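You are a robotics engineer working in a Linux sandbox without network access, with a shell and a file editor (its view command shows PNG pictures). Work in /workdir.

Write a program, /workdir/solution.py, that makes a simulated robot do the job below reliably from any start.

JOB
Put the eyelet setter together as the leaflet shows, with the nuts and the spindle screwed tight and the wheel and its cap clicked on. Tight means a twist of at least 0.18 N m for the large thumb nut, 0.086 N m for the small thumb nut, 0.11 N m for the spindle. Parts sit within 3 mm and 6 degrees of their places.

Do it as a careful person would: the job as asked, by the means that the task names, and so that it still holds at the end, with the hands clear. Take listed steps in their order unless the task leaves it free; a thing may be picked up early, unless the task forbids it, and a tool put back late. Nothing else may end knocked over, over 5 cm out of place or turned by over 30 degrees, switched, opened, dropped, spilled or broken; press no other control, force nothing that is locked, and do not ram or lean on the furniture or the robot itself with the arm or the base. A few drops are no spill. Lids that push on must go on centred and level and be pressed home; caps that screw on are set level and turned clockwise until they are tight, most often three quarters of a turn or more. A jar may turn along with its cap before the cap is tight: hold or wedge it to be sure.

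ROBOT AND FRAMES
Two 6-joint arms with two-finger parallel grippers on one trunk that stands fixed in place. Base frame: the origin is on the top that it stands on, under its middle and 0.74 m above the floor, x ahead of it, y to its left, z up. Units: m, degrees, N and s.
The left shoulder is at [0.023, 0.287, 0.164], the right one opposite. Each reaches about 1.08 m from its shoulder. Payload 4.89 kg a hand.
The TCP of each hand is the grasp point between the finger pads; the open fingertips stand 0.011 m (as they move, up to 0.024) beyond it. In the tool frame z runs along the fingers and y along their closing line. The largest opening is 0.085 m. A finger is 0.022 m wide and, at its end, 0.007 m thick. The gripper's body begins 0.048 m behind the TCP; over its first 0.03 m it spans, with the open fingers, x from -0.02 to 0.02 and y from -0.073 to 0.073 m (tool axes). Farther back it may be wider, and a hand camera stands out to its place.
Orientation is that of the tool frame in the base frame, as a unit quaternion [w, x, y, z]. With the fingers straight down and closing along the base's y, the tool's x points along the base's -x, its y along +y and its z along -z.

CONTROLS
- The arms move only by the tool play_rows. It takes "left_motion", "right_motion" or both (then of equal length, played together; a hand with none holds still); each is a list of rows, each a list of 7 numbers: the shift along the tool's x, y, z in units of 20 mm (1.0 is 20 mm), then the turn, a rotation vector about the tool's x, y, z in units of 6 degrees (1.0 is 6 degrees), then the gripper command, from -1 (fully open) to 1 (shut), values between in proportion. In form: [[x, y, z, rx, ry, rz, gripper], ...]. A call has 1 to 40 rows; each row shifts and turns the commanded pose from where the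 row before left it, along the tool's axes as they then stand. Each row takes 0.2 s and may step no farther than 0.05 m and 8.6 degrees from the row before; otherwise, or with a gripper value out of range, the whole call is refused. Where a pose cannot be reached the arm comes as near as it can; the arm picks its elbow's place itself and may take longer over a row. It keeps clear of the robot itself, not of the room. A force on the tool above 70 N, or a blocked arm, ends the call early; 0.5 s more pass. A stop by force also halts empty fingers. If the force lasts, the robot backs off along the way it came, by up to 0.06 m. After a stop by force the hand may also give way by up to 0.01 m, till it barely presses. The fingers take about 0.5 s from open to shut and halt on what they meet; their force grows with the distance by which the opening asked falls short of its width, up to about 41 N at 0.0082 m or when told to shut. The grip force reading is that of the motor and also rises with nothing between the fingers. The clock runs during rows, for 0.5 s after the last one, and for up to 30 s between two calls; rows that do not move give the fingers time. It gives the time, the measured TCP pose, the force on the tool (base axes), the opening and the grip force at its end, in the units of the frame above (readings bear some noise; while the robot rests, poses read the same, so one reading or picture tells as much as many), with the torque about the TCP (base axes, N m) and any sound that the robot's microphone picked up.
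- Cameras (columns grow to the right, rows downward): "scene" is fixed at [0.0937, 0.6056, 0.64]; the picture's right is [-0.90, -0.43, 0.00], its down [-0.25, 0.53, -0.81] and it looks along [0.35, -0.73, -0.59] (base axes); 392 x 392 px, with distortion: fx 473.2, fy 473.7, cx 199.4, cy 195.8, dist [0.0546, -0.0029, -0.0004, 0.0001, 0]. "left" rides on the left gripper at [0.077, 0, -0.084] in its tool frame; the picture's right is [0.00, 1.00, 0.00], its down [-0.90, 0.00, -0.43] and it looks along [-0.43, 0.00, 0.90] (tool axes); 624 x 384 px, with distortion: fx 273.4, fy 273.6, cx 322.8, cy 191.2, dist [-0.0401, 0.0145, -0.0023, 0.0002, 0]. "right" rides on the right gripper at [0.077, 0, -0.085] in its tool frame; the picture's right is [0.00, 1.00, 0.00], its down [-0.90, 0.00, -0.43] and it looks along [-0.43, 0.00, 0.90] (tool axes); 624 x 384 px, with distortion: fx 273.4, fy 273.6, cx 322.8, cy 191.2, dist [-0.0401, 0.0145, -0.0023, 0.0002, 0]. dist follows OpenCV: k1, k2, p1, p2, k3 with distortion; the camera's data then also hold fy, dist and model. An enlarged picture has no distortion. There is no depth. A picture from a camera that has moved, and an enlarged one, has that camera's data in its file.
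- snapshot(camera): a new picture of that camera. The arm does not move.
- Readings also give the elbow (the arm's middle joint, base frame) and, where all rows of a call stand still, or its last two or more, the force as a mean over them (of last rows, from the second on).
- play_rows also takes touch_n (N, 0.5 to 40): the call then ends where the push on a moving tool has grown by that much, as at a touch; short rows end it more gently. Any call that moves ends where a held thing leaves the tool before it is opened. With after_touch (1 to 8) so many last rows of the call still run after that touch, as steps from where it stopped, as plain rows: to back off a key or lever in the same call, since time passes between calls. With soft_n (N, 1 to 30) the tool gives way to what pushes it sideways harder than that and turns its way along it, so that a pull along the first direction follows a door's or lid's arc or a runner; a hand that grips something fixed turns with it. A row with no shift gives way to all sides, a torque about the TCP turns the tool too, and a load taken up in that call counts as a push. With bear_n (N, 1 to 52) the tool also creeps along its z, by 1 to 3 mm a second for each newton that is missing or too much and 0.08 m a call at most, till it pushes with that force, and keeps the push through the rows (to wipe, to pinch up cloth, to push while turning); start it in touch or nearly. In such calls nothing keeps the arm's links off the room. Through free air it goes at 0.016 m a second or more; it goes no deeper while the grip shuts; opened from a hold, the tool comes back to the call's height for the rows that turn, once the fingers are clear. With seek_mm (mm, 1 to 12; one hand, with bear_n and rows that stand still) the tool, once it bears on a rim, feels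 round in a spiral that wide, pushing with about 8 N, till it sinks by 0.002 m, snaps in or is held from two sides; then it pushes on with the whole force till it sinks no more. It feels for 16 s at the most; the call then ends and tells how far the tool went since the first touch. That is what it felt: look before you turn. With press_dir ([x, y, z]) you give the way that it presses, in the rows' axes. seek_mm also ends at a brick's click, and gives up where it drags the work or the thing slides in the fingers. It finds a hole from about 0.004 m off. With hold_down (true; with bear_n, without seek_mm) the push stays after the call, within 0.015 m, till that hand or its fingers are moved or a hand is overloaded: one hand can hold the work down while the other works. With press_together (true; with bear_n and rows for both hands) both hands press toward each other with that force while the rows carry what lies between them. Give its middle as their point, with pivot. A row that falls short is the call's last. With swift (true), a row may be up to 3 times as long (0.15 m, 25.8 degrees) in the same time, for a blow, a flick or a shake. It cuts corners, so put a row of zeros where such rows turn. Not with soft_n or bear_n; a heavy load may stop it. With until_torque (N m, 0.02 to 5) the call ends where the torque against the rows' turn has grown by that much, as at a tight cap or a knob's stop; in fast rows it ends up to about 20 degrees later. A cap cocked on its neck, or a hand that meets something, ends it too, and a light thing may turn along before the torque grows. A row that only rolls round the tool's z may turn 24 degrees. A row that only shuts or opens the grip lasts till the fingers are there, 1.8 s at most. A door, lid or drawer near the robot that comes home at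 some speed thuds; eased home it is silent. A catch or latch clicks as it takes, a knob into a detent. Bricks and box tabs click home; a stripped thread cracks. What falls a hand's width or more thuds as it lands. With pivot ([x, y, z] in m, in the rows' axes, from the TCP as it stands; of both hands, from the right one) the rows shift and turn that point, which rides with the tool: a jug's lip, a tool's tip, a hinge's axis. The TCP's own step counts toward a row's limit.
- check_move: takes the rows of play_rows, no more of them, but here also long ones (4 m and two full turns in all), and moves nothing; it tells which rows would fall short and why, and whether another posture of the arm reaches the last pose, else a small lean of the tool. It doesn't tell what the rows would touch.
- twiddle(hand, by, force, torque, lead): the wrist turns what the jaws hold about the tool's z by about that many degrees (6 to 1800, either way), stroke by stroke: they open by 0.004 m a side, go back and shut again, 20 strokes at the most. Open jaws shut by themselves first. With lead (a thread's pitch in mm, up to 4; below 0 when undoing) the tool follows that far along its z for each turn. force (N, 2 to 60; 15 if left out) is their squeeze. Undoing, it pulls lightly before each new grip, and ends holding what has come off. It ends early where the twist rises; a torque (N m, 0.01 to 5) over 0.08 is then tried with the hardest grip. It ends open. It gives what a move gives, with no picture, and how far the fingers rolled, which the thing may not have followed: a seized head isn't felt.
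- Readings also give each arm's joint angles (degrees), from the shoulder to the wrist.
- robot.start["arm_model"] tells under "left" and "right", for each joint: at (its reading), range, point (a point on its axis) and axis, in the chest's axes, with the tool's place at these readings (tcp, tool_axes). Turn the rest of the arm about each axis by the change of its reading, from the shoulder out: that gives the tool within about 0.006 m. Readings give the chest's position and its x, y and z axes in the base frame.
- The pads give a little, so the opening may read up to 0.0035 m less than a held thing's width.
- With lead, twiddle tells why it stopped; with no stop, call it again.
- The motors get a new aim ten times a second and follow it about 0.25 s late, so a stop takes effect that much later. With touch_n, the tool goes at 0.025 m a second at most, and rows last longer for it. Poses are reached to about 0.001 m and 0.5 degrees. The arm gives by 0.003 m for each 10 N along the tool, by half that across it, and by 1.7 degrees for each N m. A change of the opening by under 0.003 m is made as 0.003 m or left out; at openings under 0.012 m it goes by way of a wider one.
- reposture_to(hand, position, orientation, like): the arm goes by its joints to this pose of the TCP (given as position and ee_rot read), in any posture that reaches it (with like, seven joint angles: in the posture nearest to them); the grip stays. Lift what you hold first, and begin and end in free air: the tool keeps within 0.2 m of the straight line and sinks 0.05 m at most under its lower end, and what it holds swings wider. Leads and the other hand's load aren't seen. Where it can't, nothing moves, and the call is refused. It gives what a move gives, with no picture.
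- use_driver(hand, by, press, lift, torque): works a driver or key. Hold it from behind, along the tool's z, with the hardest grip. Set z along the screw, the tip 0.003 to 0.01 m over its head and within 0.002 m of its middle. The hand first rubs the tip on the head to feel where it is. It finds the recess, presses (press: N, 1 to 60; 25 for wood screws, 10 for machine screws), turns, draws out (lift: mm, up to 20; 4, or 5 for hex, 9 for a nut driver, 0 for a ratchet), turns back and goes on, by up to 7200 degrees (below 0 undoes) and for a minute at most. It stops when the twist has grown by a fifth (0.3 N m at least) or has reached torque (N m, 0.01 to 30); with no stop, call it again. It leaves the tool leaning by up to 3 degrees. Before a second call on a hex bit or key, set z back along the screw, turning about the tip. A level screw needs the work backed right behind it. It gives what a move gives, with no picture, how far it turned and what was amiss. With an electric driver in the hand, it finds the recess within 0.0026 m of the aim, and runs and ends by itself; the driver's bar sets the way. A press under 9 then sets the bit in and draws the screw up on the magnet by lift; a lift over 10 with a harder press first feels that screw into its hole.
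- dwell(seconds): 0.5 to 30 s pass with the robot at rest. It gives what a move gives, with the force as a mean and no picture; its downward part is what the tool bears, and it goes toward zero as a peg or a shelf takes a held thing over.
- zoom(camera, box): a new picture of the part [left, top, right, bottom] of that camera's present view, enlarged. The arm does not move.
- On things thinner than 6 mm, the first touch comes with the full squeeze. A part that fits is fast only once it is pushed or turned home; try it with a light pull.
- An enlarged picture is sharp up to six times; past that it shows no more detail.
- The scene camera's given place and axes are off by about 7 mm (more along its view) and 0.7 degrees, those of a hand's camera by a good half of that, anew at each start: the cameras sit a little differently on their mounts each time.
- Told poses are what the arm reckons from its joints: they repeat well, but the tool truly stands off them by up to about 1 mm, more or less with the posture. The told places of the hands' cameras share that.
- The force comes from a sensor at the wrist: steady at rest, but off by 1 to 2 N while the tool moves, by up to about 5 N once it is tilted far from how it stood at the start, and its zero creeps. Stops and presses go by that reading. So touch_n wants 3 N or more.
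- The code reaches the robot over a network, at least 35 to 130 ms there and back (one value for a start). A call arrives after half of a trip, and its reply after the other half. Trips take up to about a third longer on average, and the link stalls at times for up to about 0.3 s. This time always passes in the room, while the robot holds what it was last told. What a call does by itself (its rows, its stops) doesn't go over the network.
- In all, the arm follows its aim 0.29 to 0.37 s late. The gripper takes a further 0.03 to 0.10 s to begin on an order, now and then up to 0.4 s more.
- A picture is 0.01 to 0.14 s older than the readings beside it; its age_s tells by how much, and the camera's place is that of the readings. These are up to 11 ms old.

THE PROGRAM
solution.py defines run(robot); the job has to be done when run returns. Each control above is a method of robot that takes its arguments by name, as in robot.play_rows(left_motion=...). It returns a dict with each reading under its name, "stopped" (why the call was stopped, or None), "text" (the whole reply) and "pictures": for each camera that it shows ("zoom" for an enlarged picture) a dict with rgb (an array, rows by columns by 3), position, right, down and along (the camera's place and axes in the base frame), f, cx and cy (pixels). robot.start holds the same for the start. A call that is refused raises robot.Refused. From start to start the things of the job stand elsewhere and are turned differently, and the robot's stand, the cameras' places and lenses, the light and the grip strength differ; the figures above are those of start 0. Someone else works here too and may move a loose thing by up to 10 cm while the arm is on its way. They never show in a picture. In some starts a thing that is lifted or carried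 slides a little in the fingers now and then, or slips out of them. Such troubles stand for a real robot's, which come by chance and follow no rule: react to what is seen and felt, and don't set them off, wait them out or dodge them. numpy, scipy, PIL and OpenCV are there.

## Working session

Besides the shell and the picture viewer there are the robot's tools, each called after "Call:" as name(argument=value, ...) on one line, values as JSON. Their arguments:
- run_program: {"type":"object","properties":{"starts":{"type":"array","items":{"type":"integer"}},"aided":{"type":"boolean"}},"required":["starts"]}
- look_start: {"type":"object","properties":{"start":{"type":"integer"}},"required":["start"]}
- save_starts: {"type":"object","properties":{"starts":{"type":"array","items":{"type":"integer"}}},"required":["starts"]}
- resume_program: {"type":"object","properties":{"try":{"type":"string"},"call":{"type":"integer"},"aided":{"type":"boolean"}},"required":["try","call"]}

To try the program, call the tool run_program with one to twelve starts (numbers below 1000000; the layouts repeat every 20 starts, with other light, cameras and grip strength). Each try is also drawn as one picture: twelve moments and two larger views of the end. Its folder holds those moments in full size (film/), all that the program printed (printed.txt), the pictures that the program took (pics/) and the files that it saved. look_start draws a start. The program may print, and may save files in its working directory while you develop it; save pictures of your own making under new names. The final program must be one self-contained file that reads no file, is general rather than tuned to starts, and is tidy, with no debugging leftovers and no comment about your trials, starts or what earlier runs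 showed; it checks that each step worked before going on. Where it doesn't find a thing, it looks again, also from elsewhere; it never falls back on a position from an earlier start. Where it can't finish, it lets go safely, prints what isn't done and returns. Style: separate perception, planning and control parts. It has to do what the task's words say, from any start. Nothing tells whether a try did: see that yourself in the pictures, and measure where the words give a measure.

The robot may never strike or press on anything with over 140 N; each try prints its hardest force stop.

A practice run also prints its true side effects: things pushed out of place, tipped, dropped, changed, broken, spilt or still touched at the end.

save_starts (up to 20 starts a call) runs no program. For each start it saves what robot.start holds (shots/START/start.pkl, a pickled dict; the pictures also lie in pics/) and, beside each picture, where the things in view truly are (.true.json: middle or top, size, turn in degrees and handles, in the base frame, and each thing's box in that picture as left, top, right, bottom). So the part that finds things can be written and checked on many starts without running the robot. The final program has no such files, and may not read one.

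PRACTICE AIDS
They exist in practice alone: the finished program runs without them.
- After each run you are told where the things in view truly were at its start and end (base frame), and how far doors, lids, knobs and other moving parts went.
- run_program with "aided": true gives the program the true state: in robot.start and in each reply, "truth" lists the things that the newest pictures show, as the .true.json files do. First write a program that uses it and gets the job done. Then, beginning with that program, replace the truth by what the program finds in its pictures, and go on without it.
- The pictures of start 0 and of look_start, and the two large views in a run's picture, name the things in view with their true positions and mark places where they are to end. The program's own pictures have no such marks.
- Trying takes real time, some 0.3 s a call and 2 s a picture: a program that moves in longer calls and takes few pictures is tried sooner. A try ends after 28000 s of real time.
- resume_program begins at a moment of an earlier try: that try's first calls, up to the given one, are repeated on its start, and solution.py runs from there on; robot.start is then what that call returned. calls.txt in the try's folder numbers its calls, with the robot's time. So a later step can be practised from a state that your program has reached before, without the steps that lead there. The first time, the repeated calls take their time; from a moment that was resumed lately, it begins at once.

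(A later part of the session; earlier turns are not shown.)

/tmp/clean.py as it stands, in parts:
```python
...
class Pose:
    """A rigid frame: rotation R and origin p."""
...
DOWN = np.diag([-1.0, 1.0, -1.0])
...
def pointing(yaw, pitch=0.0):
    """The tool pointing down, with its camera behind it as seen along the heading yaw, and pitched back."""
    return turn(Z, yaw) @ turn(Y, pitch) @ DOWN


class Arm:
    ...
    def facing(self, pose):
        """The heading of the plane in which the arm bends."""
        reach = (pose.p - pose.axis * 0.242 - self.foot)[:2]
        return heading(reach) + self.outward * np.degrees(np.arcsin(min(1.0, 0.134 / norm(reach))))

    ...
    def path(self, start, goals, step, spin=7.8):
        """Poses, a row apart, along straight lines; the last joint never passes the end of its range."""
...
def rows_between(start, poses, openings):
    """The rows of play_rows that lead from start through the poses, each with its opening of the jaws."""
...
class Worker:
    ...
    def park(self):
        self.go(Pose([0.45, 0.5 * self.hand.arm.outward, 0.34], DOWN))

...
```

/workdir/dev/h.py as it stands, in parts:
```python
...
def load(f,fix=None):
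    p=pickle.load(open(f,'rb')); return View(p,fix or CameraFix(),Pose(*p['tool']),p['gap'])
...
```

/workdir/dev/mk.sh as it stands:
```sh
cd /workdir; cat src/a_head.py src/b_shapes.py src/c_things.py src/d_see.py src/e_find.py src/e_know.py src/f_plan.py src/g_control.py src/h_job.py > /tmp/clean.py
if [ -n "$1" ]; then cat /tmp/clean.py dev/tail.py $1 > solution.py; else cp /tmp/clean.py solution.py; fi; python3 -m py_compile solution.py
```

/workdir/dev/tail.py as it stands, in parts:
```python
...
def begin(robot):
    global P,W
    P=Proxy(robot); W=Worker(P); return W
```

Call:
resume_program(try="023_start0", call=491)

```text
start 0: the program ran to its end; ended at 791 s after 2 calls; force stops 0; side effects: none; picture: runs/024_start0/film.png
truly, at the start (base frame, m): lower die middle [0.48, -0.005, 0.037], turned -90.0 degrees; cloth fence middle [0.27, -0.14, 0.016], turned -87.0 degrees; return spring middle [0.414, 0.175, 0.029], turned -161.0 degrees; buffer middle [0.232, 0.113, 0.015], turned 59.0 degrees; return spring middle [0.427, -0.306, 0.029], turned -54.0 degrees; buffer middle [0.309, -0.247, 0.015], turned -107.0 degrees; ram plate middle [0.36, 0.162, 0.016], turned -87.0 degrees; top punch middle [0.499, -0.428, 0.028], turned -34.0 degrees; yoke middle [0.37, -0.43, 0.016], turned -18.0 degrees; large thumb nut middle [0.154, -0.114, 0.007], turned 50.0 degrees; large thumb nut middle [0.265, -0.275, 0.016], turned 90.0 degrees; small thumb nut middle [0.275, 0.141, 0.016], turned -168.0 degrees; spindle middle [0.491, -0.21, 0.022], turned -122.0 degrees; hand wheel middle [0.548, 0.169, 0.02], turned -26.0 degrees; hub cap middle [0.439, -0.254, 0.015], turned -122.0 degrees; leaflet middle [0.634, -0.14, 0.142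], turned -90.0 degrees
truly, at the end (base frame, m): lower die middle [0.368, -0.14, 0.031], turned -74.0 degrees; cloth fence middle [0.415, -0.14, 0.038], turned -89.0 degrees; return spring middle [0.366, -0.093, 0.051], turned -22.0 degrees; buffer middle [0.367, -0.093, 0.091], turned -92.0 degrees; ram plate middle [0.367, -0.141, 0.078], turned -89.0 degrees; top punch middle [0.367, -0.141, 0.078], turned 27.0 degrees; yoke middle [0.368, -0.141, 0.113], turned 91.0 degrees; large thumb nut middle [0.367, -0.092, 0.127], turned -174.0 degrees; large thumb nut middle [0.262, -0.328, 0.016], turned 91.0 degrees; small thumb nut middle [0.415, -0.16, 0.052], turned 110.0 degrees; spindle middle [0.482, -0.204, 0.022], turned 148.0 degrees; hand wheel middle [0.548, 0.169, 0.02], turned -26.0 degrees; hub cap middle [0.439, -0.254, 0.015], turned -121.0 degrees; setter base middle [0.379, -0.14, 0.071], turned -89.0 degrees; blue project board middle [0.47, -0.14, 0.019], turned -90.0 degrees; leaflet middle [0.634, -0.14, 0.142], turned -90.0 degrees
```

```bash
cd /workdir; cat runs/024_start0/log.txt | cut -c1-1200
```

```text
[491 790] [ 261.7 -328.     9.2] t0.8 y-2 [395.9 -92.9 198.5] t179.9 y179 [ 0.06 -0.42  0.16]
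[491 790] [ 261.6 -328.4   35.7] t179.2 y163 4 -3.39 right hand would fall short: row 4 (row 4: the arm would meet the robot's body; short by 0.063 m and 0.0 degrees; no clear posture reaches the last pose from here; it does with the tool turned by [-14.0, 4.0, 0.0] degrees about the base axes)
[491 790] [[0.329, -0.211, 0.199], [0.262, -0.328, 0.2], [0.262, -0.328, 0.118], [0.262, -0.328, 0.036]]
[491 790] [ 261.6 -328.4   35.7] t179.2 y178 4 11.61 right hand would fall short: row 4 (row 4: the arm would meet the robot's body; short by 0.063 m and 0.0 degrees; no clear posture reaches the last pose from here; it does with the tool turned by [-15.0, 1.0, 0.0] degrees about the base axes)
[491 790] [[0.329, -0.211, 0.199], [0.262, -0.328, 0.2], [0.262, -0.328, 0.118], [0.262, -0.328, 0.036]]
```

```bash
cd /workdir; cat > dev/r2.py <<'EE'
def run(robot):
    w=begin(robot)
    for h in w.hands:
        w.hand=h; w.park()
    out={}
    for h in w.hands:
        for x in np.arange(.08,.62,.04):
            for y in np.arange(-.52,.53,.04):
                if x>.36 and round(x*100)%8: continue
                p=Pose([x,y,.03],DOWN); tool=Pose(p.p,pointing(h.arm.facing(p)))
                poses=h.arm.path(h.aim,[Pose([x,y,.2],tool.R),tool],step=.15,spin=30.)
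                try: t=robot.check_move(**{h.side+'_motion':rows_between(h.aim,poses,h.opening)})['text']
                except robot.Refused as e: t='refused '+str(e)
                out[h.side,round(x,2),round(y,2)]=(len(poses),t)
    pickle.dump(out,open('reach.pkl','wb'))
EE
sh dev/mk.sh dev/r2.py
```

```text
(no output)
```

Call:
run_program(starts=[0])

```text
start 0: the program ran to its end; ended at 85 s after 596 calls; force stops 0; side effects: none; picture: runs/025_start0/film.png
truly, at the start (base frame, m): lower die middle [0.48, -0.005, 0.037], turned -90.0 degrees; cloth fence middle [0.27, -0.14, 0.016], turned -87.0 degrees; return spring middle [0.414, 0.175, 0.029], turned -161.0 degrees; buffer middle [0.232, 0.113, 0.015], turned 59.0 degrees; return spring middle [0.427, -0.306, 0.029], turned -54.0 degrees; buffer middle [0.309, -0.247, 0.015], turned -107.0 degrees; ram plate middle [0.36, 0.162, 0.016], turned -87.0 degrees; top punch middle [0.499, -0.428, 0.028], turned -34.0 degrees; yoke middle [0.37, -0.43, 0.016], turned -18.0 degrees; large thumb nut middle [0.154, -0.114, 0.007], turned 50.0 degrees; large thumb nut middle [0.265, -0.275, 0.016], turned 90.0 degrees; small thumb nut middle [0.275, 0.141, 0.016], turned -168.0 degrees; spindle middle [0.491, -0.21, 0.022], turned -122.0 degrees; hand wheel middle [0.548, 0.169, 0.02], turned -26.0 degrees; hub cap middle [0.439, -0.254, 0.015], turned -122.0 degrees; leaflet middle [0.634, -0.14, 0.142], turned -90.0 degrees
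truly, at the end (base frame, m): lower die middle [0.48, -0.005, 0.037], turned -90.0 degrees; cloth fence middle [0.27, -0.14, 0.016], turned -87.0 degrees; return spring middle [0.414, 0.175, 0.029], turned -161.0 degrees; buffer middle [0.232, 0.113, 0.015], turned 59.0 degrees; return spring middle [0.427, -0.306, 0.029], turned -54.0 degrees; buffer middle [0.309, -0.247, 0.015], turned -107.0 degrees; ram plate middle [0.36, 0.162, 0.016], turned -87.0 degrees; top punch middle [0.499, -0.428, 0.028], turned -34.0 degrees; yoke middle [0.37, -0.43, 0.016], turned -18.0 degrees; small thumb nut middle [0.275, 0.141, 0.016], turned -168.0 degrees; spindle middle [0.491, -0.21, 0.022], turned -122.0 degrees; hand wheel middle [0.548, 0.169, 0.02], turned -26.0 degrees; hub cap middle [0.439, -0.254, 0.015], turned -122.0 degrees
```

```bash
cd /workdir; python3 - <<'EE'
import pickle,re,numpy as np
from collections import Counter
o=pickle.load(open('runs/025_start0/reach.pkl','rb'))
C=Counter()
for side in('left','right'):
    print(side)
    xs=sorted({k[1] for k in o}); ys=sorted({k[2] for k in o})
    print('     '+''.join(f'{int(round(y*100)):4d}' for y in ys))
    for x in xs:
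        s=''
        for y in ys:
            n,t=o[side,x,y]
            if 'refused' in t: c='R'
            elif 'fall short' not in t: c='.'
            else:
                why=re.findall(r'row \d+: ([^;]*);',t)
                C[why[0] if why else t[:80]]+=1
                c='b' if 'body' in t else 'a' if 'other' in t else 'x'
                if 'no clear posture' not in t and 'no posture' not in t: c=c.upper()
            s+=f'{c:>4}'
        print(f'{x:.2f} '+s)
print(C)
print(o['left',.28,-.32]); print(o['left',.24,-.32]);print(o['left',.2,-.24])
EE
```

```text
left
      -52 -48 -44 -40 -36 -32 -28 -24 -20 -16 -12  -8  -4   0   4   8  12  16  20  24  28  32  36  40  44  48  52
0.08    a   a   a   a   a   a   a   a   a   A   .   .   .   b   b   .   .   .   b   b   b   b   b   b   b   b   b
0.12    a   a   a   a   a   a   a   a   a   A   .   .   .   .   .   .   .   .   b   b   b   b   b   b   b   b   b
0.16    a   a   a   a   a   a   a   a   a   .   .   .   .   .   .   .   .   .   b   b   b   b   b   b   b   b   b
0.20    b   a   a   a   a   a   a   a   a   .   .   .   .   .   .   .   .   .   .   b   b   b   b   b   b   b   b
0.24    x   x   a   a   a   a   a   a   A   .   .   .   .   .   .   .   .   .   .   .   b   b   b   b   b   b   b
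0.28    x   x   A   .   .   A   A   .   .   .   .   .   .   .   .   .   .   .   .   .   .   b   b   b   b   b   b
0.32    x   x   A   .   .   .   .   .   .   .   .   .   .   .   .   .   .   .   .   .   .   .   .   .   .   .   .
0.36    x   x   A   .   .   .   .   .   .   .   .   .   .   .   .   .   .   .   .   .   .   .   .   .   .   .   .
0.40    x   x   x   A   .   .   .   .   .   .   .   .   .   .   .   .   .   .   .   .   .   .   .   .   .   .   .
0.48    x   x   x   A   A   .   .   .   .   .   .   .   .   .   .   .   .   .   .   .   .   .   .   .   .   .   .
0.56    x   x   x   x   x   A   .   .   .   .   .   .   .   .   .   .   .   .   .   .   .   .   .   .   .   .   .
right
      -52 -48 -44 -40 -36 -32 -28 -24 -20 -16 -12  -8  -4   0   4   8  12  16  20  24  28  32  36  40  44  48  52
0.08    b   b   b   b   b   b   b   b   b   .   .   .   b   b   .   .   .   A   a   a   a   a   a   a   a   a   a
0.12    b   b   b   b   b   b   b   b   b   .   .   .   .   .   .   .   .   A   a   a   a   a   a   a   a   a   a
0.16    b   b   b   b   b   b   b   b   b   .   .   .   .   .   .   .   .   .   a   a   a   a   a   a   a   a   a
0.20    b   b   b   b   b   b   b   b   .   .   .   .   .   .   .   .   .   .   a   a   a   a   a   a   a   a   b
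0.24    b   b   b   b   b   b   b   .   .   .   .   .   .   .   .   .   .   .   A   a   a   a   a   a   a   x   x
0.28    b   b   b   b   b   b   .   .   .   .   .   .   .   .   .   .   .   .   .   .   A   A   .   .   A   x   x
0.32    .   .   .   .   .   .   .   .   .   .   .   .   .   .   .   .   .   .   .   .   .   .   .   .   A   x   x
0.36    .   .   .   .   .   .   .   .   .   .   .   .   .   .   .   .   .   .   .   .   .   .   .   .   A   x   x
0.40    .   .   .   .   .   .   .   .   .   .   .   .   .   .   .   .   .   .   .   .   .   .   .   A   x   x   x
0.48    .   .   .   .   .   .   .   .   .   .   .   .   .   .   .   .   .   .   .   .   .   .   A   A   x   x   x
0.56    .   .   .   .   .   .   .   .   .   .   .   .   .   .   .   .   .   .   .   .   .   A   x   x   x   x   x
Counter({"the arm would meet the robot's body": 102, 'the arm would meet the other arm': 92, 'joint 3 at its end (1 is at the shoulder)': 52})
(8, 'left hand would fall short: row 7, 8 (row 7: the arm would meet the other arm; short by 0.008 m and 0.0 degrees; another posture of the arm reaches the last pose)')
(8, 'left hand would fall short: row 6, 7, 8 (row 6: the arm would meet the other arm; short by 0.08 m and 7.0 degrees; no clear posture reaches the last pose from here; it does with the tool turned by [-12.0, 27.0, 0.0] degrees about the base axes)')
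(8, 'left hand would fall short: row 6, 7, 8 (row 6: the arm would meet the other arm; short by 0.063 m and 6.0 degrees; no clear posture reaches the last pose from here)')
```

```bash
cd /workdir; cat src/e_find.py; cat dev/show.py
```

```text
# ======================================================================================
# Perception: finding things
# ======================================================================================

DIRECTIONS = 8


def colour_masks(view):
    """Where the picture could show each material, glare and reflections allowed for."""
    hue, sat, value = cv2.split(cv2.cvtColor(view.smooth / 255, cv2.COLOR_RGB2HSV))

    def tint(first, last, palest, deepest=1.0):
        return ((hue - first) % 360 < last - first) & (sat >= palest) & (sat <= deepest)

    white = (value > 0.9) & (sat < 0.14)
    glints = cv2.dilate(cv2.morphologyEx(value, cv2.MORPH_TOPHAT, np.ones((7, 7))), np.ones((3, 3))) > 0.12
    return {"red": tint(-25, 13, 0.1), "orange": tint(10, 35, 0.38), "brass": tint(25, 75, 0.1) | white,
            "green": tint(100, 182, 0.15), "wood": tint(20, 65, 0.1, 0.7) | white,
            "black": ((value < 0.38) | ((sat < 0.24) & (value < 0.75))) & ~glints,
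            "steel": (sat < 0.22) | tint(185, 260, 0) | tint(15, 65, 0, 0.55) | (value < 0.3),
            "mat": tint(190, 226, 0.12, 0.52) & (value > 0.3),
            "table": tint(22, 66, 0.03, 0.58) & (value > 0.4)}


def edge_maps(view):
    """For each of some directions, how clear an edge lies across it at or beside each pixel; and the edges' strength."""
    dx, dy = (cv2.Sobel(view.smooth, cv2.CV_32F, *order, scale=1 / 8) for order in ((1, 0), (0, 1)))
    xx, yy, xy = (dx * dx).sum(axis=2), (dy * dy).sum(axis=2), (dx * dy).sum(axis=2)
    power = np.hypot(xx - yy, 2 * xy)
    angle = np.arctan2(2 * xy, xx - yy) / 2
    grid = np.stack(np.meshgrid(*map(np.arange, view.size)), axis=-1)
    step = np.stack([np.cos(angle), np.sin(angle)], axis=-1)
    ridge = (power >= view.sample(power, grid + step)) & (power >= view.sample(power, grid - step))
    clear = ridge * power / (power + 40)
    maps = [cv2.dilate(clear * np.cos(angle - k * np.pi / DIRECTIONS) ** 12, np.ones((3, 3))) for k in range(DIRECTIONS)]
    return np.array([cv2.GaussianBlur(m.astype(np.float32), (0, 0), 0.7) for m in maps]), np.sqrt(power)


def edge_match(view, thing, others=()):
    """How much of a thing's outline a picture bears out, from 0 to 1; None if it shows too little of it."""
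    points, tangents = view.outline(thing, others)
    if len(points) < 25:
        return None
    pixels, normals = view.normals(thing.pose.at(points), tangents @ thing.pose.R.T)
    slack = max(0.9, 0.35 * MM / view.pixel_size(thing.middle))
    offsets, clear = view.nearest_edges(pixels, normals, int(np.ceil(1.5 * slack)))
    return float((clear * np.exp(-0.5 * (offsets / slack) ** 2)).mean())


def match(view, thing, others=()):
    """The same, lowered where the colour is wrong."""
    edges = edge_match(view, thing, others)
    if edges is None:
        return None
    eye = view.pose.p
    before = [other for other in others if norm(other.middle - eye) < norm(thing.middle - eye) and other.kind.colour]
    holes = [Thing(Kind("hole", Shape([hole])), thing.pose) for hole in thing.kind.shape.bores]
    tinted = view.colours[thing.kind.colour][view.cover([thing]) & ~view.cover([view.fingers, *holes, *before])]
    return edges * min(1.0, (tinted.sum() + 1) / (len(tinted) + 1) / 0.65)


def attitudes(kind, stage):
    """The ways in which a thing may lie. Stage 0: as it is laid out; 1: fallen over; 2: leaning on something."""
    step = min(15.0, 0.25 / kind.shape.radius)
    half_turn = not kind.round and kind is not FENCE

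    def around(rotation, step=step, whole=360):
        return [turn(Z, yaw) @ rotation for yaw in np.arange(0, whole, step)]

    if not kind.round:
        tilts = [[np.eye(3)], [turn(X, 90)], [turn(X, a) for a in (30, 60, 120, 150)]][stage]
        return [R for tilt in tilts for R in around(tilt, whole=180 if half_turn else 360)]
    if kind is SPINDLE:
        return [around(turn(Y, 90)), [np.eye(3), turn(Y, 180)], around(turn(Y, 70)) + around(turn(Y, 110))][stage]
    if stage == 0:
        return [np.eye(3)]
    if stage == 1:
        return around(turn(Y, 90), whole=180) if kind.reversible else around(turn(Y, 90)) + [turn(Y, 180)]
    return [R for tilt in range(18, 80 if kind.reversible else 170, 18) for R in around(turn(Y, tilt), 24)]


class Search:
    """One picture, prepared for the search of things that lie on the bench."""

    PAD = 130

    def __init__(self, view, bench, known):
        self.bench = bench
        middle = view.on_level(view.size / 2, 0)
        self.view = view = view.shrunk(min(1.0, view.pixel_size(middle) / (0.9 * MM)))
        maps, strength = edge_maps(view)
        on_mat = view.cover([bench.mat])
        plain = np.where(on_mat, view.colours["mat"], view.colours["table"])
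        plain |= view.cover([bench.mat], 3) & ~cv2.erode(on_mat.astype(np.uint8), np.ones((7, 7))).astype(bool)
        odd = (~plain | (strength > 25)).astype(np.uint8)
        hidden = view.cover([view.fingers, *known], 2)
        places = view.on_level(np.stack(np.meshgrid(*map(np.arange, view.size)), axis=-1), 0)
        self.free = cv2.morphologyEx(odd, cv2.MORPH_CLOSE, np.ones((5, 5))).astype(bool) & ~hidden & bench.holds(places)
        maps[:, view.cover([view.fingers, *known])] = 0.25
        self.maps = np.pad(maps, ((0, 0), (self.PAD,) * 2, (self.PAD,) * 2), constant_values=0.25)

    def strike_out(self, thing):
        self.free &= ~self.view.cover([thing], 2)

    def windows(self, colour):
        """Boxes of pixels in which the middle of a thing of that colour could be."""
        mask = cv2.morphologyEx((self.free & self.view.colours[colour]).astype(np.uint8), cv2.MORPH_CLOSE, np.ones((15, 15)))
        mask = cv2.morphologyEx(mask, cv2.MORPH_OPEN, np.ones((7, 7)))
        for rows, columns in ndimage.find_objects(ndimage.label(mask)[0]):
            us, vs = (np.linspace(s.start, s.stop, (s.stop - s.start) // 50 + 2).astype(int) for s in (columns, rows))
            for u0, u1 in zip(us, us[1:]):
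                for v0, v1 in zip(vs, vs[1:]):
                    if mask[v0:v1, u0:u1].sum() > 40:
                        yield u0, v0, u1, v1

    def guesses(self, kind, rotations):
        """For each window the best rough pose."""
        view, shape = self.view, kind.shape
        tinted = np.pad((self.free & view.colours[kind.colour]).astype(np.float32), self.PAD)
        for u0, v0, u1, v1 in self.windows(kind.colour):
            anchor = np.array([u0 + u1, v0 + v1]) // 2
            floor = self.bench.floor(view.on_level(anchor, 15 * MM))
            maps = sliding_window_view(self.maps, (v1 - v0, u1 - u0), axis=(1, 2))
            tints = sliding_window_view(tinted, (v1 - v0, u1 - u0))

            def corners(pixels):
                return (np.clip(np.round(pixels - anchor), -self.PAD, self.PAD).astype(int) + self.PAD + [u0, v0]).T[::-1]

            best = None
            for rotation in rotations:
                height = floor - ((shape.vertices - shape.middle) @ rotation[2]).min()
                pose = Pose(view.on_level(anchor, height) - rotation @ shape.middle, rotation)
                points, tangents, face = rough_looks(shape, tuple(np.round(unit(pose.local(view.pose.p) - shape.middle) * 6)))
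                pixels, normals = view.normals(pose.at(points), tangents @ rotation.T)
                bins = np.round(np.arctan2(normals[:, 1], normals[:, 0]) / np.pi * DIRECTIONS).astype(int) % DIRECTIONS
                total = maps[(bins, *corners(pixels))].mean(axis=0)
                total *= np.minimum(1.0, tints[tuple(corners(view.project(pose.at(face))))].mean(axis=0) / 0.6)
                if best is None or total.max() > best.score:
                    v, u = np.unravel_index(total.argmax(), total.shape)
                    middle = view.on_level([u0 + u, v0 + v], height)
                    best = Thing(kind, Pose(middle - rotation @ shape.middle, rotation), float(total.max()))
            yield best


def some(indices, count):
    return indices[np.linspace(0, len(indices) - 1, min(len(indices), count)).astype(int)]


@lru_cache(maxsize=None)
def rough_looks(shape, direction):
    """Some of the edge points that a shape shows from afar, their tangents, and some points within its outline."""
    eye = shape.middle + 0.4 * unit(direction)
    points, tangents = shape.edges(eye)
    shown = some(np.flatnonzero(~shape.hides(points, eye) & (np.abs(tangents @ unit(direction)) < 0.97)), 90)
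    inner = shape.middle + 0.8 * (shape.skin - shape.middle)
    return points[shown], tangents[shown], inner[some(np.flatnonzero(shape.contains(inner, MM)), 30)]


def confirm(views, guess, others, spread):
    """Fits a guess to each picture that shows it; gives the best fit with the mean score."""
    fits = []
    for view in views:
        if view.shows(view.project(guess.middle), 8):
            thing = Thing(guess.kind, fit([view], [guess], spread, 3 * MM, others)[0])
            thing.score = match(view, thing, others)
            fits += [thing] * (thing.score is not None)
    if not fits:
        return Thing(guess.kind, guess.pose)
    return Thing(guess.kind, max(fits, key=lambda thing: thing.score).pose, float(np.mean([thing.score for thing in fits])))


STAGE_LEEWAY = leeway(5, 0.5, 0.3, 10), leeway(5, 1, 4, 10), leeway(5, 5, 15, 15)


def distinct(guesses, count):
    """The best guesses, without those that repeat a better one."""
    kept = []
    for guess in sorted(guesses, key=lambda guess: -guess.score):
        axis = 2 if guess.kind.round else 0
        if not any(norm(guess.middle - other.middle) < 4 * MM and guess.pose.R[:, axis] @ other.pose.R[:, axis] > 0.9
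                   for other in kept):
            kept.append(guess)
    return kept[:count]
exec(open('/workdir/dev/h.py').read())
KINDS={k.name:k for k in [s.kind for s in STEPS]+[BASE,HOLDER,MAT,LEAFLET]}
def upk(t): return t and Thing(KINDS[t[0]],Pose(t[1],t[2]),t[3])
def loadv(f):
    p=pickle.load(open(f,'rb')); p['rgb']=cv2.imdecode(p['rgb'],1)
    v=View(p,CameraFix(Pose(*p['fix'])),Pose(*p['tool']),p['gap']); st=p['state']; b=None
    if st['bench']:
        b=Bench(upk(st['bench']['base']).pose,[[.06,.42],[.06,-.42]])
        for k,x in st['bench'].items(): setattr(b,k,[upk(t) for t in x] if isinstance(x,list) else upk(x))
    return v,b,upk(st['load'])
if __name__=='__main__' and len(sys.argv)>2 and sys.argv[0].endswith('show.py'):
    ims=[]
    for n in sys.argv[2:]:
        raw=n.endswith('r'); v,b,l=loadv(glob.glob(f'runs/{sys.argv[1]}*/v{int(n.rstrip("r")):04d}.pkl')[0])
        T=[] if raw or not b else b.setter+b.loose+b.holders+([Thing(l.kind,v.tool@l.pose)] if l else [])
        ims.append(overlay(v,[t for t in T if v.shows(v.project(t.middle),-200)],label=False))
    mont(ims,2)
```

```bash
cd /workdir; cat src/d_see.py src/b_shapes.py
```

```text
# ======================================================================================
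# Perception: pictures, and fitting shapes to their edges
# ======================================================================================

def told_camera(picture):
    axes = np.array([picture["right"], picture["down"], picture["along"]]).T
    return Pose(picture["position"], Rotation.from_matrix(axes).as_matrix())


@dataclass
class CameraFix:
    """How a hand's camera really sits, in the frame in which it is told to sit."""
    pose: Pose = field(default_factory=Pose)


class View:
    """A picture without distortion, and the camera that took it."""

    def __init__(self, picture, fix, tool, gap):
        self.picture, self.fix, self.tool, self.gap = picture, fix, tool, gap
        self.rgb = np.ascontiguousarray(picture["rgb"])
        self.f, self.centre = picture["f"], np.array([picture["cx"], picture["cy"]])
        self.size = np.array(self.rgb.shape[1::-1])
        self.told = told_camera(picture)
        self.smooth = cv2.GaussianBlur(self.rgb.astype(np.float32), (0, 0), 0.8)
        self.fingers = Thing(Kind("fingers", Shape(finger_boxes(gap))), tool)

    @property
    def pose(self):
        return self.told @ self.fix.pose

    @cached_property
    def colours(self):
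        return colour_masks(self)

    def shrunk(self, scale):
        rgb = cv2.resize(self.rgb, None, fx=scale, fy=scale, interpolation=cv2.INTER_AREA)
        cx, cy = (self.centre + 0.5) * scale - 0.5
        return View({**self.picture, "rgb": rgb, "f": self.f * scale, "cx": cx, "cy": cy}, self.fix, self.tool, self.gap)

    def project(self, points):
        seen = self.pose.local(points)
        return seen[..., :2] / np.maximum(seen[..., 2:], 1e-3) * self.f + self.centre

    def shows(self, pixels, border=3):
        return ((pixels > border) & (pixels < self.size - 1 - border)).all(axis=-1)

    def pixel_size(self, point):
        return max(float(self.pose.local(point)[2]), 0.02) / self.f

    def on_level(self, pixels, z):
        """Where the rays through the pixels meet the level z."""
        pose = self.pose
        flat = (np.asarray(pixels, float) - self.centre) / self.f
        rays = np.concatenate([flat, np.ones_like(flat[..., :1])], axis=-1) @ pose.R.T
        return pose.p + rays * (z - pose.p[2]) / np.minimum(rays[..., 2:], -0.05)

    def sample(self, image, pixels):
        pixels = pixels.astype(np.float32)
        return cv2.remap(image, pixels[..., 0], pixels[..., 1], cv2.INTER_LINEAR, borderMode=cv2.BORDER_REPLICATE)

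    def cover(self, things, grown=0):
        """The pixels that the things take up, and those so many pixels around them."""
        mask = np.zeros(self.rgb.shape[:2], np.uint8)
        for thing in things:
            for hull in thing.kind.shape.hulls:
                pixels = np.clip(self.project(thing.pose.at(hull)), -2e4, 2e4)
                cv2.fillConvexPoly(mask, cv2.convexHull(pixels.round().astype(np.int32)), 1)
        if grown:
            mask = cv2.dilate(mask, cv2.getStructuringElement(cv2.MORPH_ELLIPSE, (2 * grown + 1, 2 * grown + 1)))
        return mask.astype(bool)

    def outline(self, thing, others=()):
        """The points of a thing's edges that this picture shows, and their tangents, in the thing's frame."""
        eye = self.pose.p
        points, tangents = thing.kind.shape.edges(thing.pose.local(eye))
        rays = unit(points - thing.pose.local(eye))
        keep = self.shows(self.project(thing.pose.at(points))) & (np.abs((rays * tangents).sum(axis=1)) < 0.98)
        points, tangents = points[keep], tangents[keep]
        keep = ~thing.kind.shape.hides(points, thing.pose.local(eye))
        toward = unit(eye - thing.middle)
        for other in (self.fingers, *others):
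            apart = norm(np.cross(other.middle - thing.middle, toward))
            if other is not thing and apart < other.kind.shape.radius + thing.kind.shape.radius:
                margin = 1.0 * MM if other is self.fingers else -0.12 * MM
                keep[keep] = ~other.hides(thing.pose.at(points[keep]), eye, margin)
        return points[keep], tangents[keep]

    def normals(self, points, tangents):
        pixels = self.project(points)
        along = unit(self.project(points + tangents * 0.1 * MM) - pixels)
        return pixels, np.c_[-along[:, 1], along[:, 0]]

    def nearest_edges(self, pixels, normals, reach):
        """Along each normal: how many pixels away the likeliest edge lies, and how clear it is (0 to 1)."""
        steps = np.arange(-reach - 2, reach + 3)
        along = np.c_[normals[:, 1], -normals[:, 0]]
        strips = [self.sample(self.smooth, (pixels + side * along)[:, None] + normals[:, None] * steps[:, None])
                  for side in (-1.5, 0, 1.5)]
        profile = sum(strips) / 3
        across = np.linalg.norm(profile[:, 2:] - profile[:, :-2], axis=2) / 2
        askew = np.linalg.norm(strips[2] - strips[0], axis=2)[:, 2:-2] / 3
        slope, steps = across[:, 1:-1], steps[2:-2]
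        peak = (slope >= across[:, :-2]) & (slope > across[:, 2:])
        clear = peak * slope ** 2 / (slope ** 2 + (2 * askew) ** 2 + 9)
        best = (clear * slope / (slope + 5) * np.exp(-(steps / reach) ** 2)).argmax(axis=1)
        rows = np.arange(len(best))
        a, b, c = (across[rows, best + k] for k in range(3))
        return steps[best] + np.clip((a - c) / np.minimum(2 * (a - 2 * b + c), -1e-6), -0.5, 0.5), clear[rows, best]


def leeway(across=50.0, up=0.4, tilt=0.15, spin=30.0):
    """How far a pose may be off: millimetres along, and degrees about, the level axes and the vertical."""
    return np.r_[across * MM, across * MM, up * MM, np.radians([tilt, tilt, spin])]


def twist_between(a, b):
    return np.r_[b.p - a.p, Rotation.from_matrix(b.R @ a.R.T).as_rotvec()]


def edge_equations(view, pose, points, tangents, reach):
    """How the edge points move with a twist of the pose and of the camera, where they should go, and their weight."""
    points = pose.at(points)
    pixels, normals = view.normals(points, tangents @ pose.R.T)
    size = view.pixel_size(points.mean(axis=0))
    offsets, clear = view.nearest_edges(pixels, normals, int(np.clip(np.ceil(reach / size), 2, 40)))
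    seen = view.pose.local(points)
    in_camera = np.c_[normals, -(normals * seen[:, :2]).sum(axis=1) / seen[:, 2]] * view.f / seen[:, 2:]
    in_world = in_camera @ view.pose.R.T
    turned = view.fix.pose.R.T
    jacobian = np.c_[in_world, np.cross(points - pose.p, in_world), -in_camera @ turned,
                     -np.cross(seen, in_camera) @ turned]
    noise = max(0.6, 0.15 * MM / size)
    return jacobian / noise, offsets / noise, clear * min(1.0, 60 / len(points)), np.full(len(points), reach / size / noise)


def fit(views, things, spread, reach=2.0 * MM, others=(), near=None, fix=None, axes=np.eye(3)):
    """Moves the things, as one body, till their edges lie on those of the pictures; gives their new poses.

    spread says how far they may be off along and about the axes, and near = (point, distance) favours the edges
    around a point. With fix, the camera's mount is put right as well.
    """
    first = Pose(things[0].middle)
    frame, relative = first, [first.inverse() @ thing.pose for thing in things]
    unknowns = 12 if fix else 6
    weighed = block_diag(axes, axes, np.eye(6)) / np.r_[spread, [6 * MM] * 3, np.radians([0.6] * 3)]
    stiffness = (weighed @ weighed.T)[:unknowns, :unknowns]
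    reaches = np.r_[np.geomspace(reach, 0.3 * MM, 4 + int(np.log2(1 + reach / MM))), 0.3 * MM]
    for step, reach in enumerate(reaches):
        if step % 3 == 0:
            moved = [Thing(thing.kind, frame @ pose) for thing, pose in zip(things, relative)]
            outlines = []
            for view in views:
                found = [(pose, *view.outline(thing, [*moved, *others])) for thing, pose in zip(moved, relative)]
                points = np.vstack([pose.at(p) for pose, p, _ in found])
                if len(points) >= 8:
                    outlines.append((view, points, np.vstack([t @ pose.R.T for pose, _, t in found])))
        if not outlines:
            break
        equations = [edge_equations(view, frame, points, tangents, reach) for view, points, tangents in outlines]
        jacobian, offsets, weights, scale = (np.concatenate(column) for column in zip(*equations))
        jacobian = jacobian[:, :unknowns]
        if near:
            apart = np.linalg.norm(frame.at(np.vstack([points for _, points, _ in outlines])) - near[0], axis=1)
            weights = weights * 4 / (1 + (apart / near[1]) ** 4)
        so_far = np.r_[twist_between(first, frame), twist_between(Pose(), fix.pose) if fix else []]
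        change = np.zeros(unknowns)
        for shrink in 0.7 ** np.arange(1, 7):
            robust = weights / (1 + ((offsets - jacobian @ change) / np.maximum(1.0, scale * shrink)) ** 2)
            change = np.linalg.solve(jacobian.T @ (jacobian * robust[:, None]) + stiffness,
                                     jacobian.T @ (robust * offsets) - stiffness @ so_far)
        frame = frame.nudged(change[:6])
        if fix:
            fix.pose = fix.pose.nudged(change[6:])
    return [frame @ pose for pose in relative]


# ======================================================================================
# Shapes (given in millimetres)
# ======================================================================================

def ring(radius, z, count, centre=(0, 0)):
    """Points of a level circle and its tangents there."""
    a = (np.arange(count) + 0.5) * 2 * np.pi / count
    points = np.c_[centre[0] + radius * np.cos(a), centre[1] + radius * np.sin(a), np.full(count, z)]
    return points, np.c_[-np.sin(a), np.cos(a), np.zeros(count)]


def line(a, b, spacing):
    """Points of a straight edge, short of its ends, and its direction there."""
    count = int(np.clip(norm(b - a) / spacing, 1, 48))
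    t = ((np.arange(count) + 0.5) / count)[:, None]
    return a + t * (b - a), np.tile(unit(b - a), (count, 1))


class Turned:
    """A round solid. Its profile lists (radius, height) from the foot to the top."""

    def __init__(self, *profile, centre=(0, 0)):
        self.profile = np.array(profile, float) * MM
        self.centre = np.array(centre, float) * MM
        widest = self.profile[:, 0].max()
        self.low = np.r_[self.centre - widest, self.profile[0, 1]]
        self.high = np.r_[self.centre + widest, self.profile[-1, 1]]
        self.creases = [ring(r, z, int(np.clip(r / (0.3 * MM), 12, 64)), self.centre) for r, z in self.profile]
        self.hulls = [np.vstack([ring(r0, z0, 20, self.centre)[0], ring(r1, z1, 20, self.centre)[0]])
                      for (r0, z0), (r1, z1) in zip(self.profile, self.profile[1:]) if z1 > z0]

    def contains(self, points, margin=0.0):
        r, z = self.profile.T
        radius = np.interp(points[..., 2], z + 1e-8 * np.arange(len(z)), r)
        across = np.hypot(points[..., 0] - self.centre[0], points[..., 1] - self.centre[1])
        return (across < radius + margin) & (points[..., 2] > z[0] - margin) & (points[..., 2] < z[-1] + margin)

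    def flanks(self, eye):
        """The lines along which the round sides turn away from the eye."""
        lines = []
        toward = eye[:2] - self.centre
        for (r0, z0), (r1, z1) in zip(self.profile, self.profile[1:]):
            if z1 - z0 < 2.5 * MM:
                continue
            grazing = (r0 + (r1 - r0) * (eye[2] - z0) / (z1 - z0)) / max(norm(toward), 1e-9)
            if abs(grazing) >= 1:
                continue
            for side in (1, -1):
                a = np.arctan2(toward[1], toward[0]) + side * np.arccos(grazing)
                out = np.array([np.cos(a), np.sin(a)])
                lines.append(line(np.r_[self.centre + r0 * out, z0], np.r_[self.centre + r1 * out, z1], 1.6 * MM))
        return lines


class Block:
    """A box between two corners."""

    def __init__(self, corner, opposite):
        self.low, self.high = np.minimum(corner, opposite) * MM, np.maximum(corner, opposite) * MM
        self.hulls = [np.array([np.where([i & 1, i & 2, i & 4], self.high, self.low) for i in range(8)])]

    @cached_property
    def creases(self):
        corners = self.hulls[0]
        return [line(corners[i], corners[i | bit], 2.2 * MM) for i in range(8) for bit in (1, 2, 4) if not i & bit]

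    def contains(self, points, margin=0.0):
        return ((points > self.low - margin) & (points < self.high + margin)).all(axis=-1)

    def flanks(self, eye):
        return []


def slab(length, width, height):
    return Block((-length / 2, -width / 2, 0), (length / 2, width / 2, height))


def bore(diameter, foot, top, centre=(0, 0)):
    return Turned((diameter / 2, foot), (diameter / 2, top), centre=centre)


class Shape:
    """Solids with bores through them."""

    def __init__(self, solids, bores=()):
        self.solids, self.bores = list(solids), list(bores)
        self.hulls = [hull for solid in self.solids for hull in solid.hulls]
        self.vertices = np.vstack(self.hulls)
        self.lows, self.highs = np.array([s.low for s in self.solids]), np.array([s.high for s in self.solids])
        self.low, self.high = self.lows.min(axis=0), self.highs.max(axis=0)
        self.middle = (self.low + self.high) / 2
        self.radius = float(np.linalg.norm(self.vertices - self.middle, axis=1).max())

    @cached_property
    def skin(self):
        """Points all over the surface."""
        points = [p for solid in self.solids for p, _ in solid.creases]
        for solid in self.solids:
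            step = max(3 * MM, norm(solid.high - solid.low) / 45)
            axes = [np.linspace(a, b, int((b - a) / step) + 2) for a, b in zip(solid.low, solid.high)]
            grid = np.stack(np.meshgrid(*axes), axis=-1).reshape(-1, 3)
            points.append(grid[solid.contains(grid, 0.1 * MM) & ~solid.contains(grid, -step)])
        return np.vstack(points)

    def contains(self, points, margin=0.0):
        inside = np.any([solid.contains(points, margin) for solid in self.solids], axis=0)
        for hole in self.bores:
            inside &= ~hole.contains(points, -margin)
        return inside

    def edges(self, eye):
        """Points and tangents of all creases and of the outline as seen from the eye, hidden ones too."""
        found = [edge for part in self.solids + self.bores for edge in part.creases]
        found += [edge for solid in self.solids for edge in solid.flanks(eye)]
        return np.vstack([p for p, _ in found]), np.vstack([t for _, t in found])

    def hides(self, points, eye, margin=-0.12 * MM):
        """Which of the points lie behind this shape, grown by the margin, as seen from the eye."""
        rays = eye - points
        hidden = np.zeros(len(points), bool)
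        spans = (np.array([self.lows - margin, self.highs + margin])[:, :, None] - points) / (rays + 1e-12)
        enters = np.maximum(spans.min(axis=0).max(axis=-1), 0)
        leaves = np.minimum(spans.max(axis=0).min(axis=-1), 1)
        for solid, enter, leave in zip(self.solids, enters, leaves):
            crossing = (leave > enter) & ~hidden
            if crossing.any():
                along = enter[crossing, None] + (leave - enter)[crossing, None] * np.linspace(0.1, 0.99, 20) ** 2
                samples = points[crossing, None] + along[..., None] * rays[crossing, None]
                inside = solid.contains(samples, margin)
                for hole in self.bores:
                    inside &= ~hole.contains(samples, -margin)
                hidden[crossing] = inside.any(axis=1)
        return hidden

    def distance(self, points):
        """From each point to the nearest of the boxes around the solids."""
        outside = np.maximum(self.lows[:, None] - points, points - self.highs[:, None])
        return np.where((outside < 0).all(axis=-1), outside.max(axis=-1),
                        np.linalg.norm(np.maximum(outside, 0), axis=-1)).min(axis=0)
```

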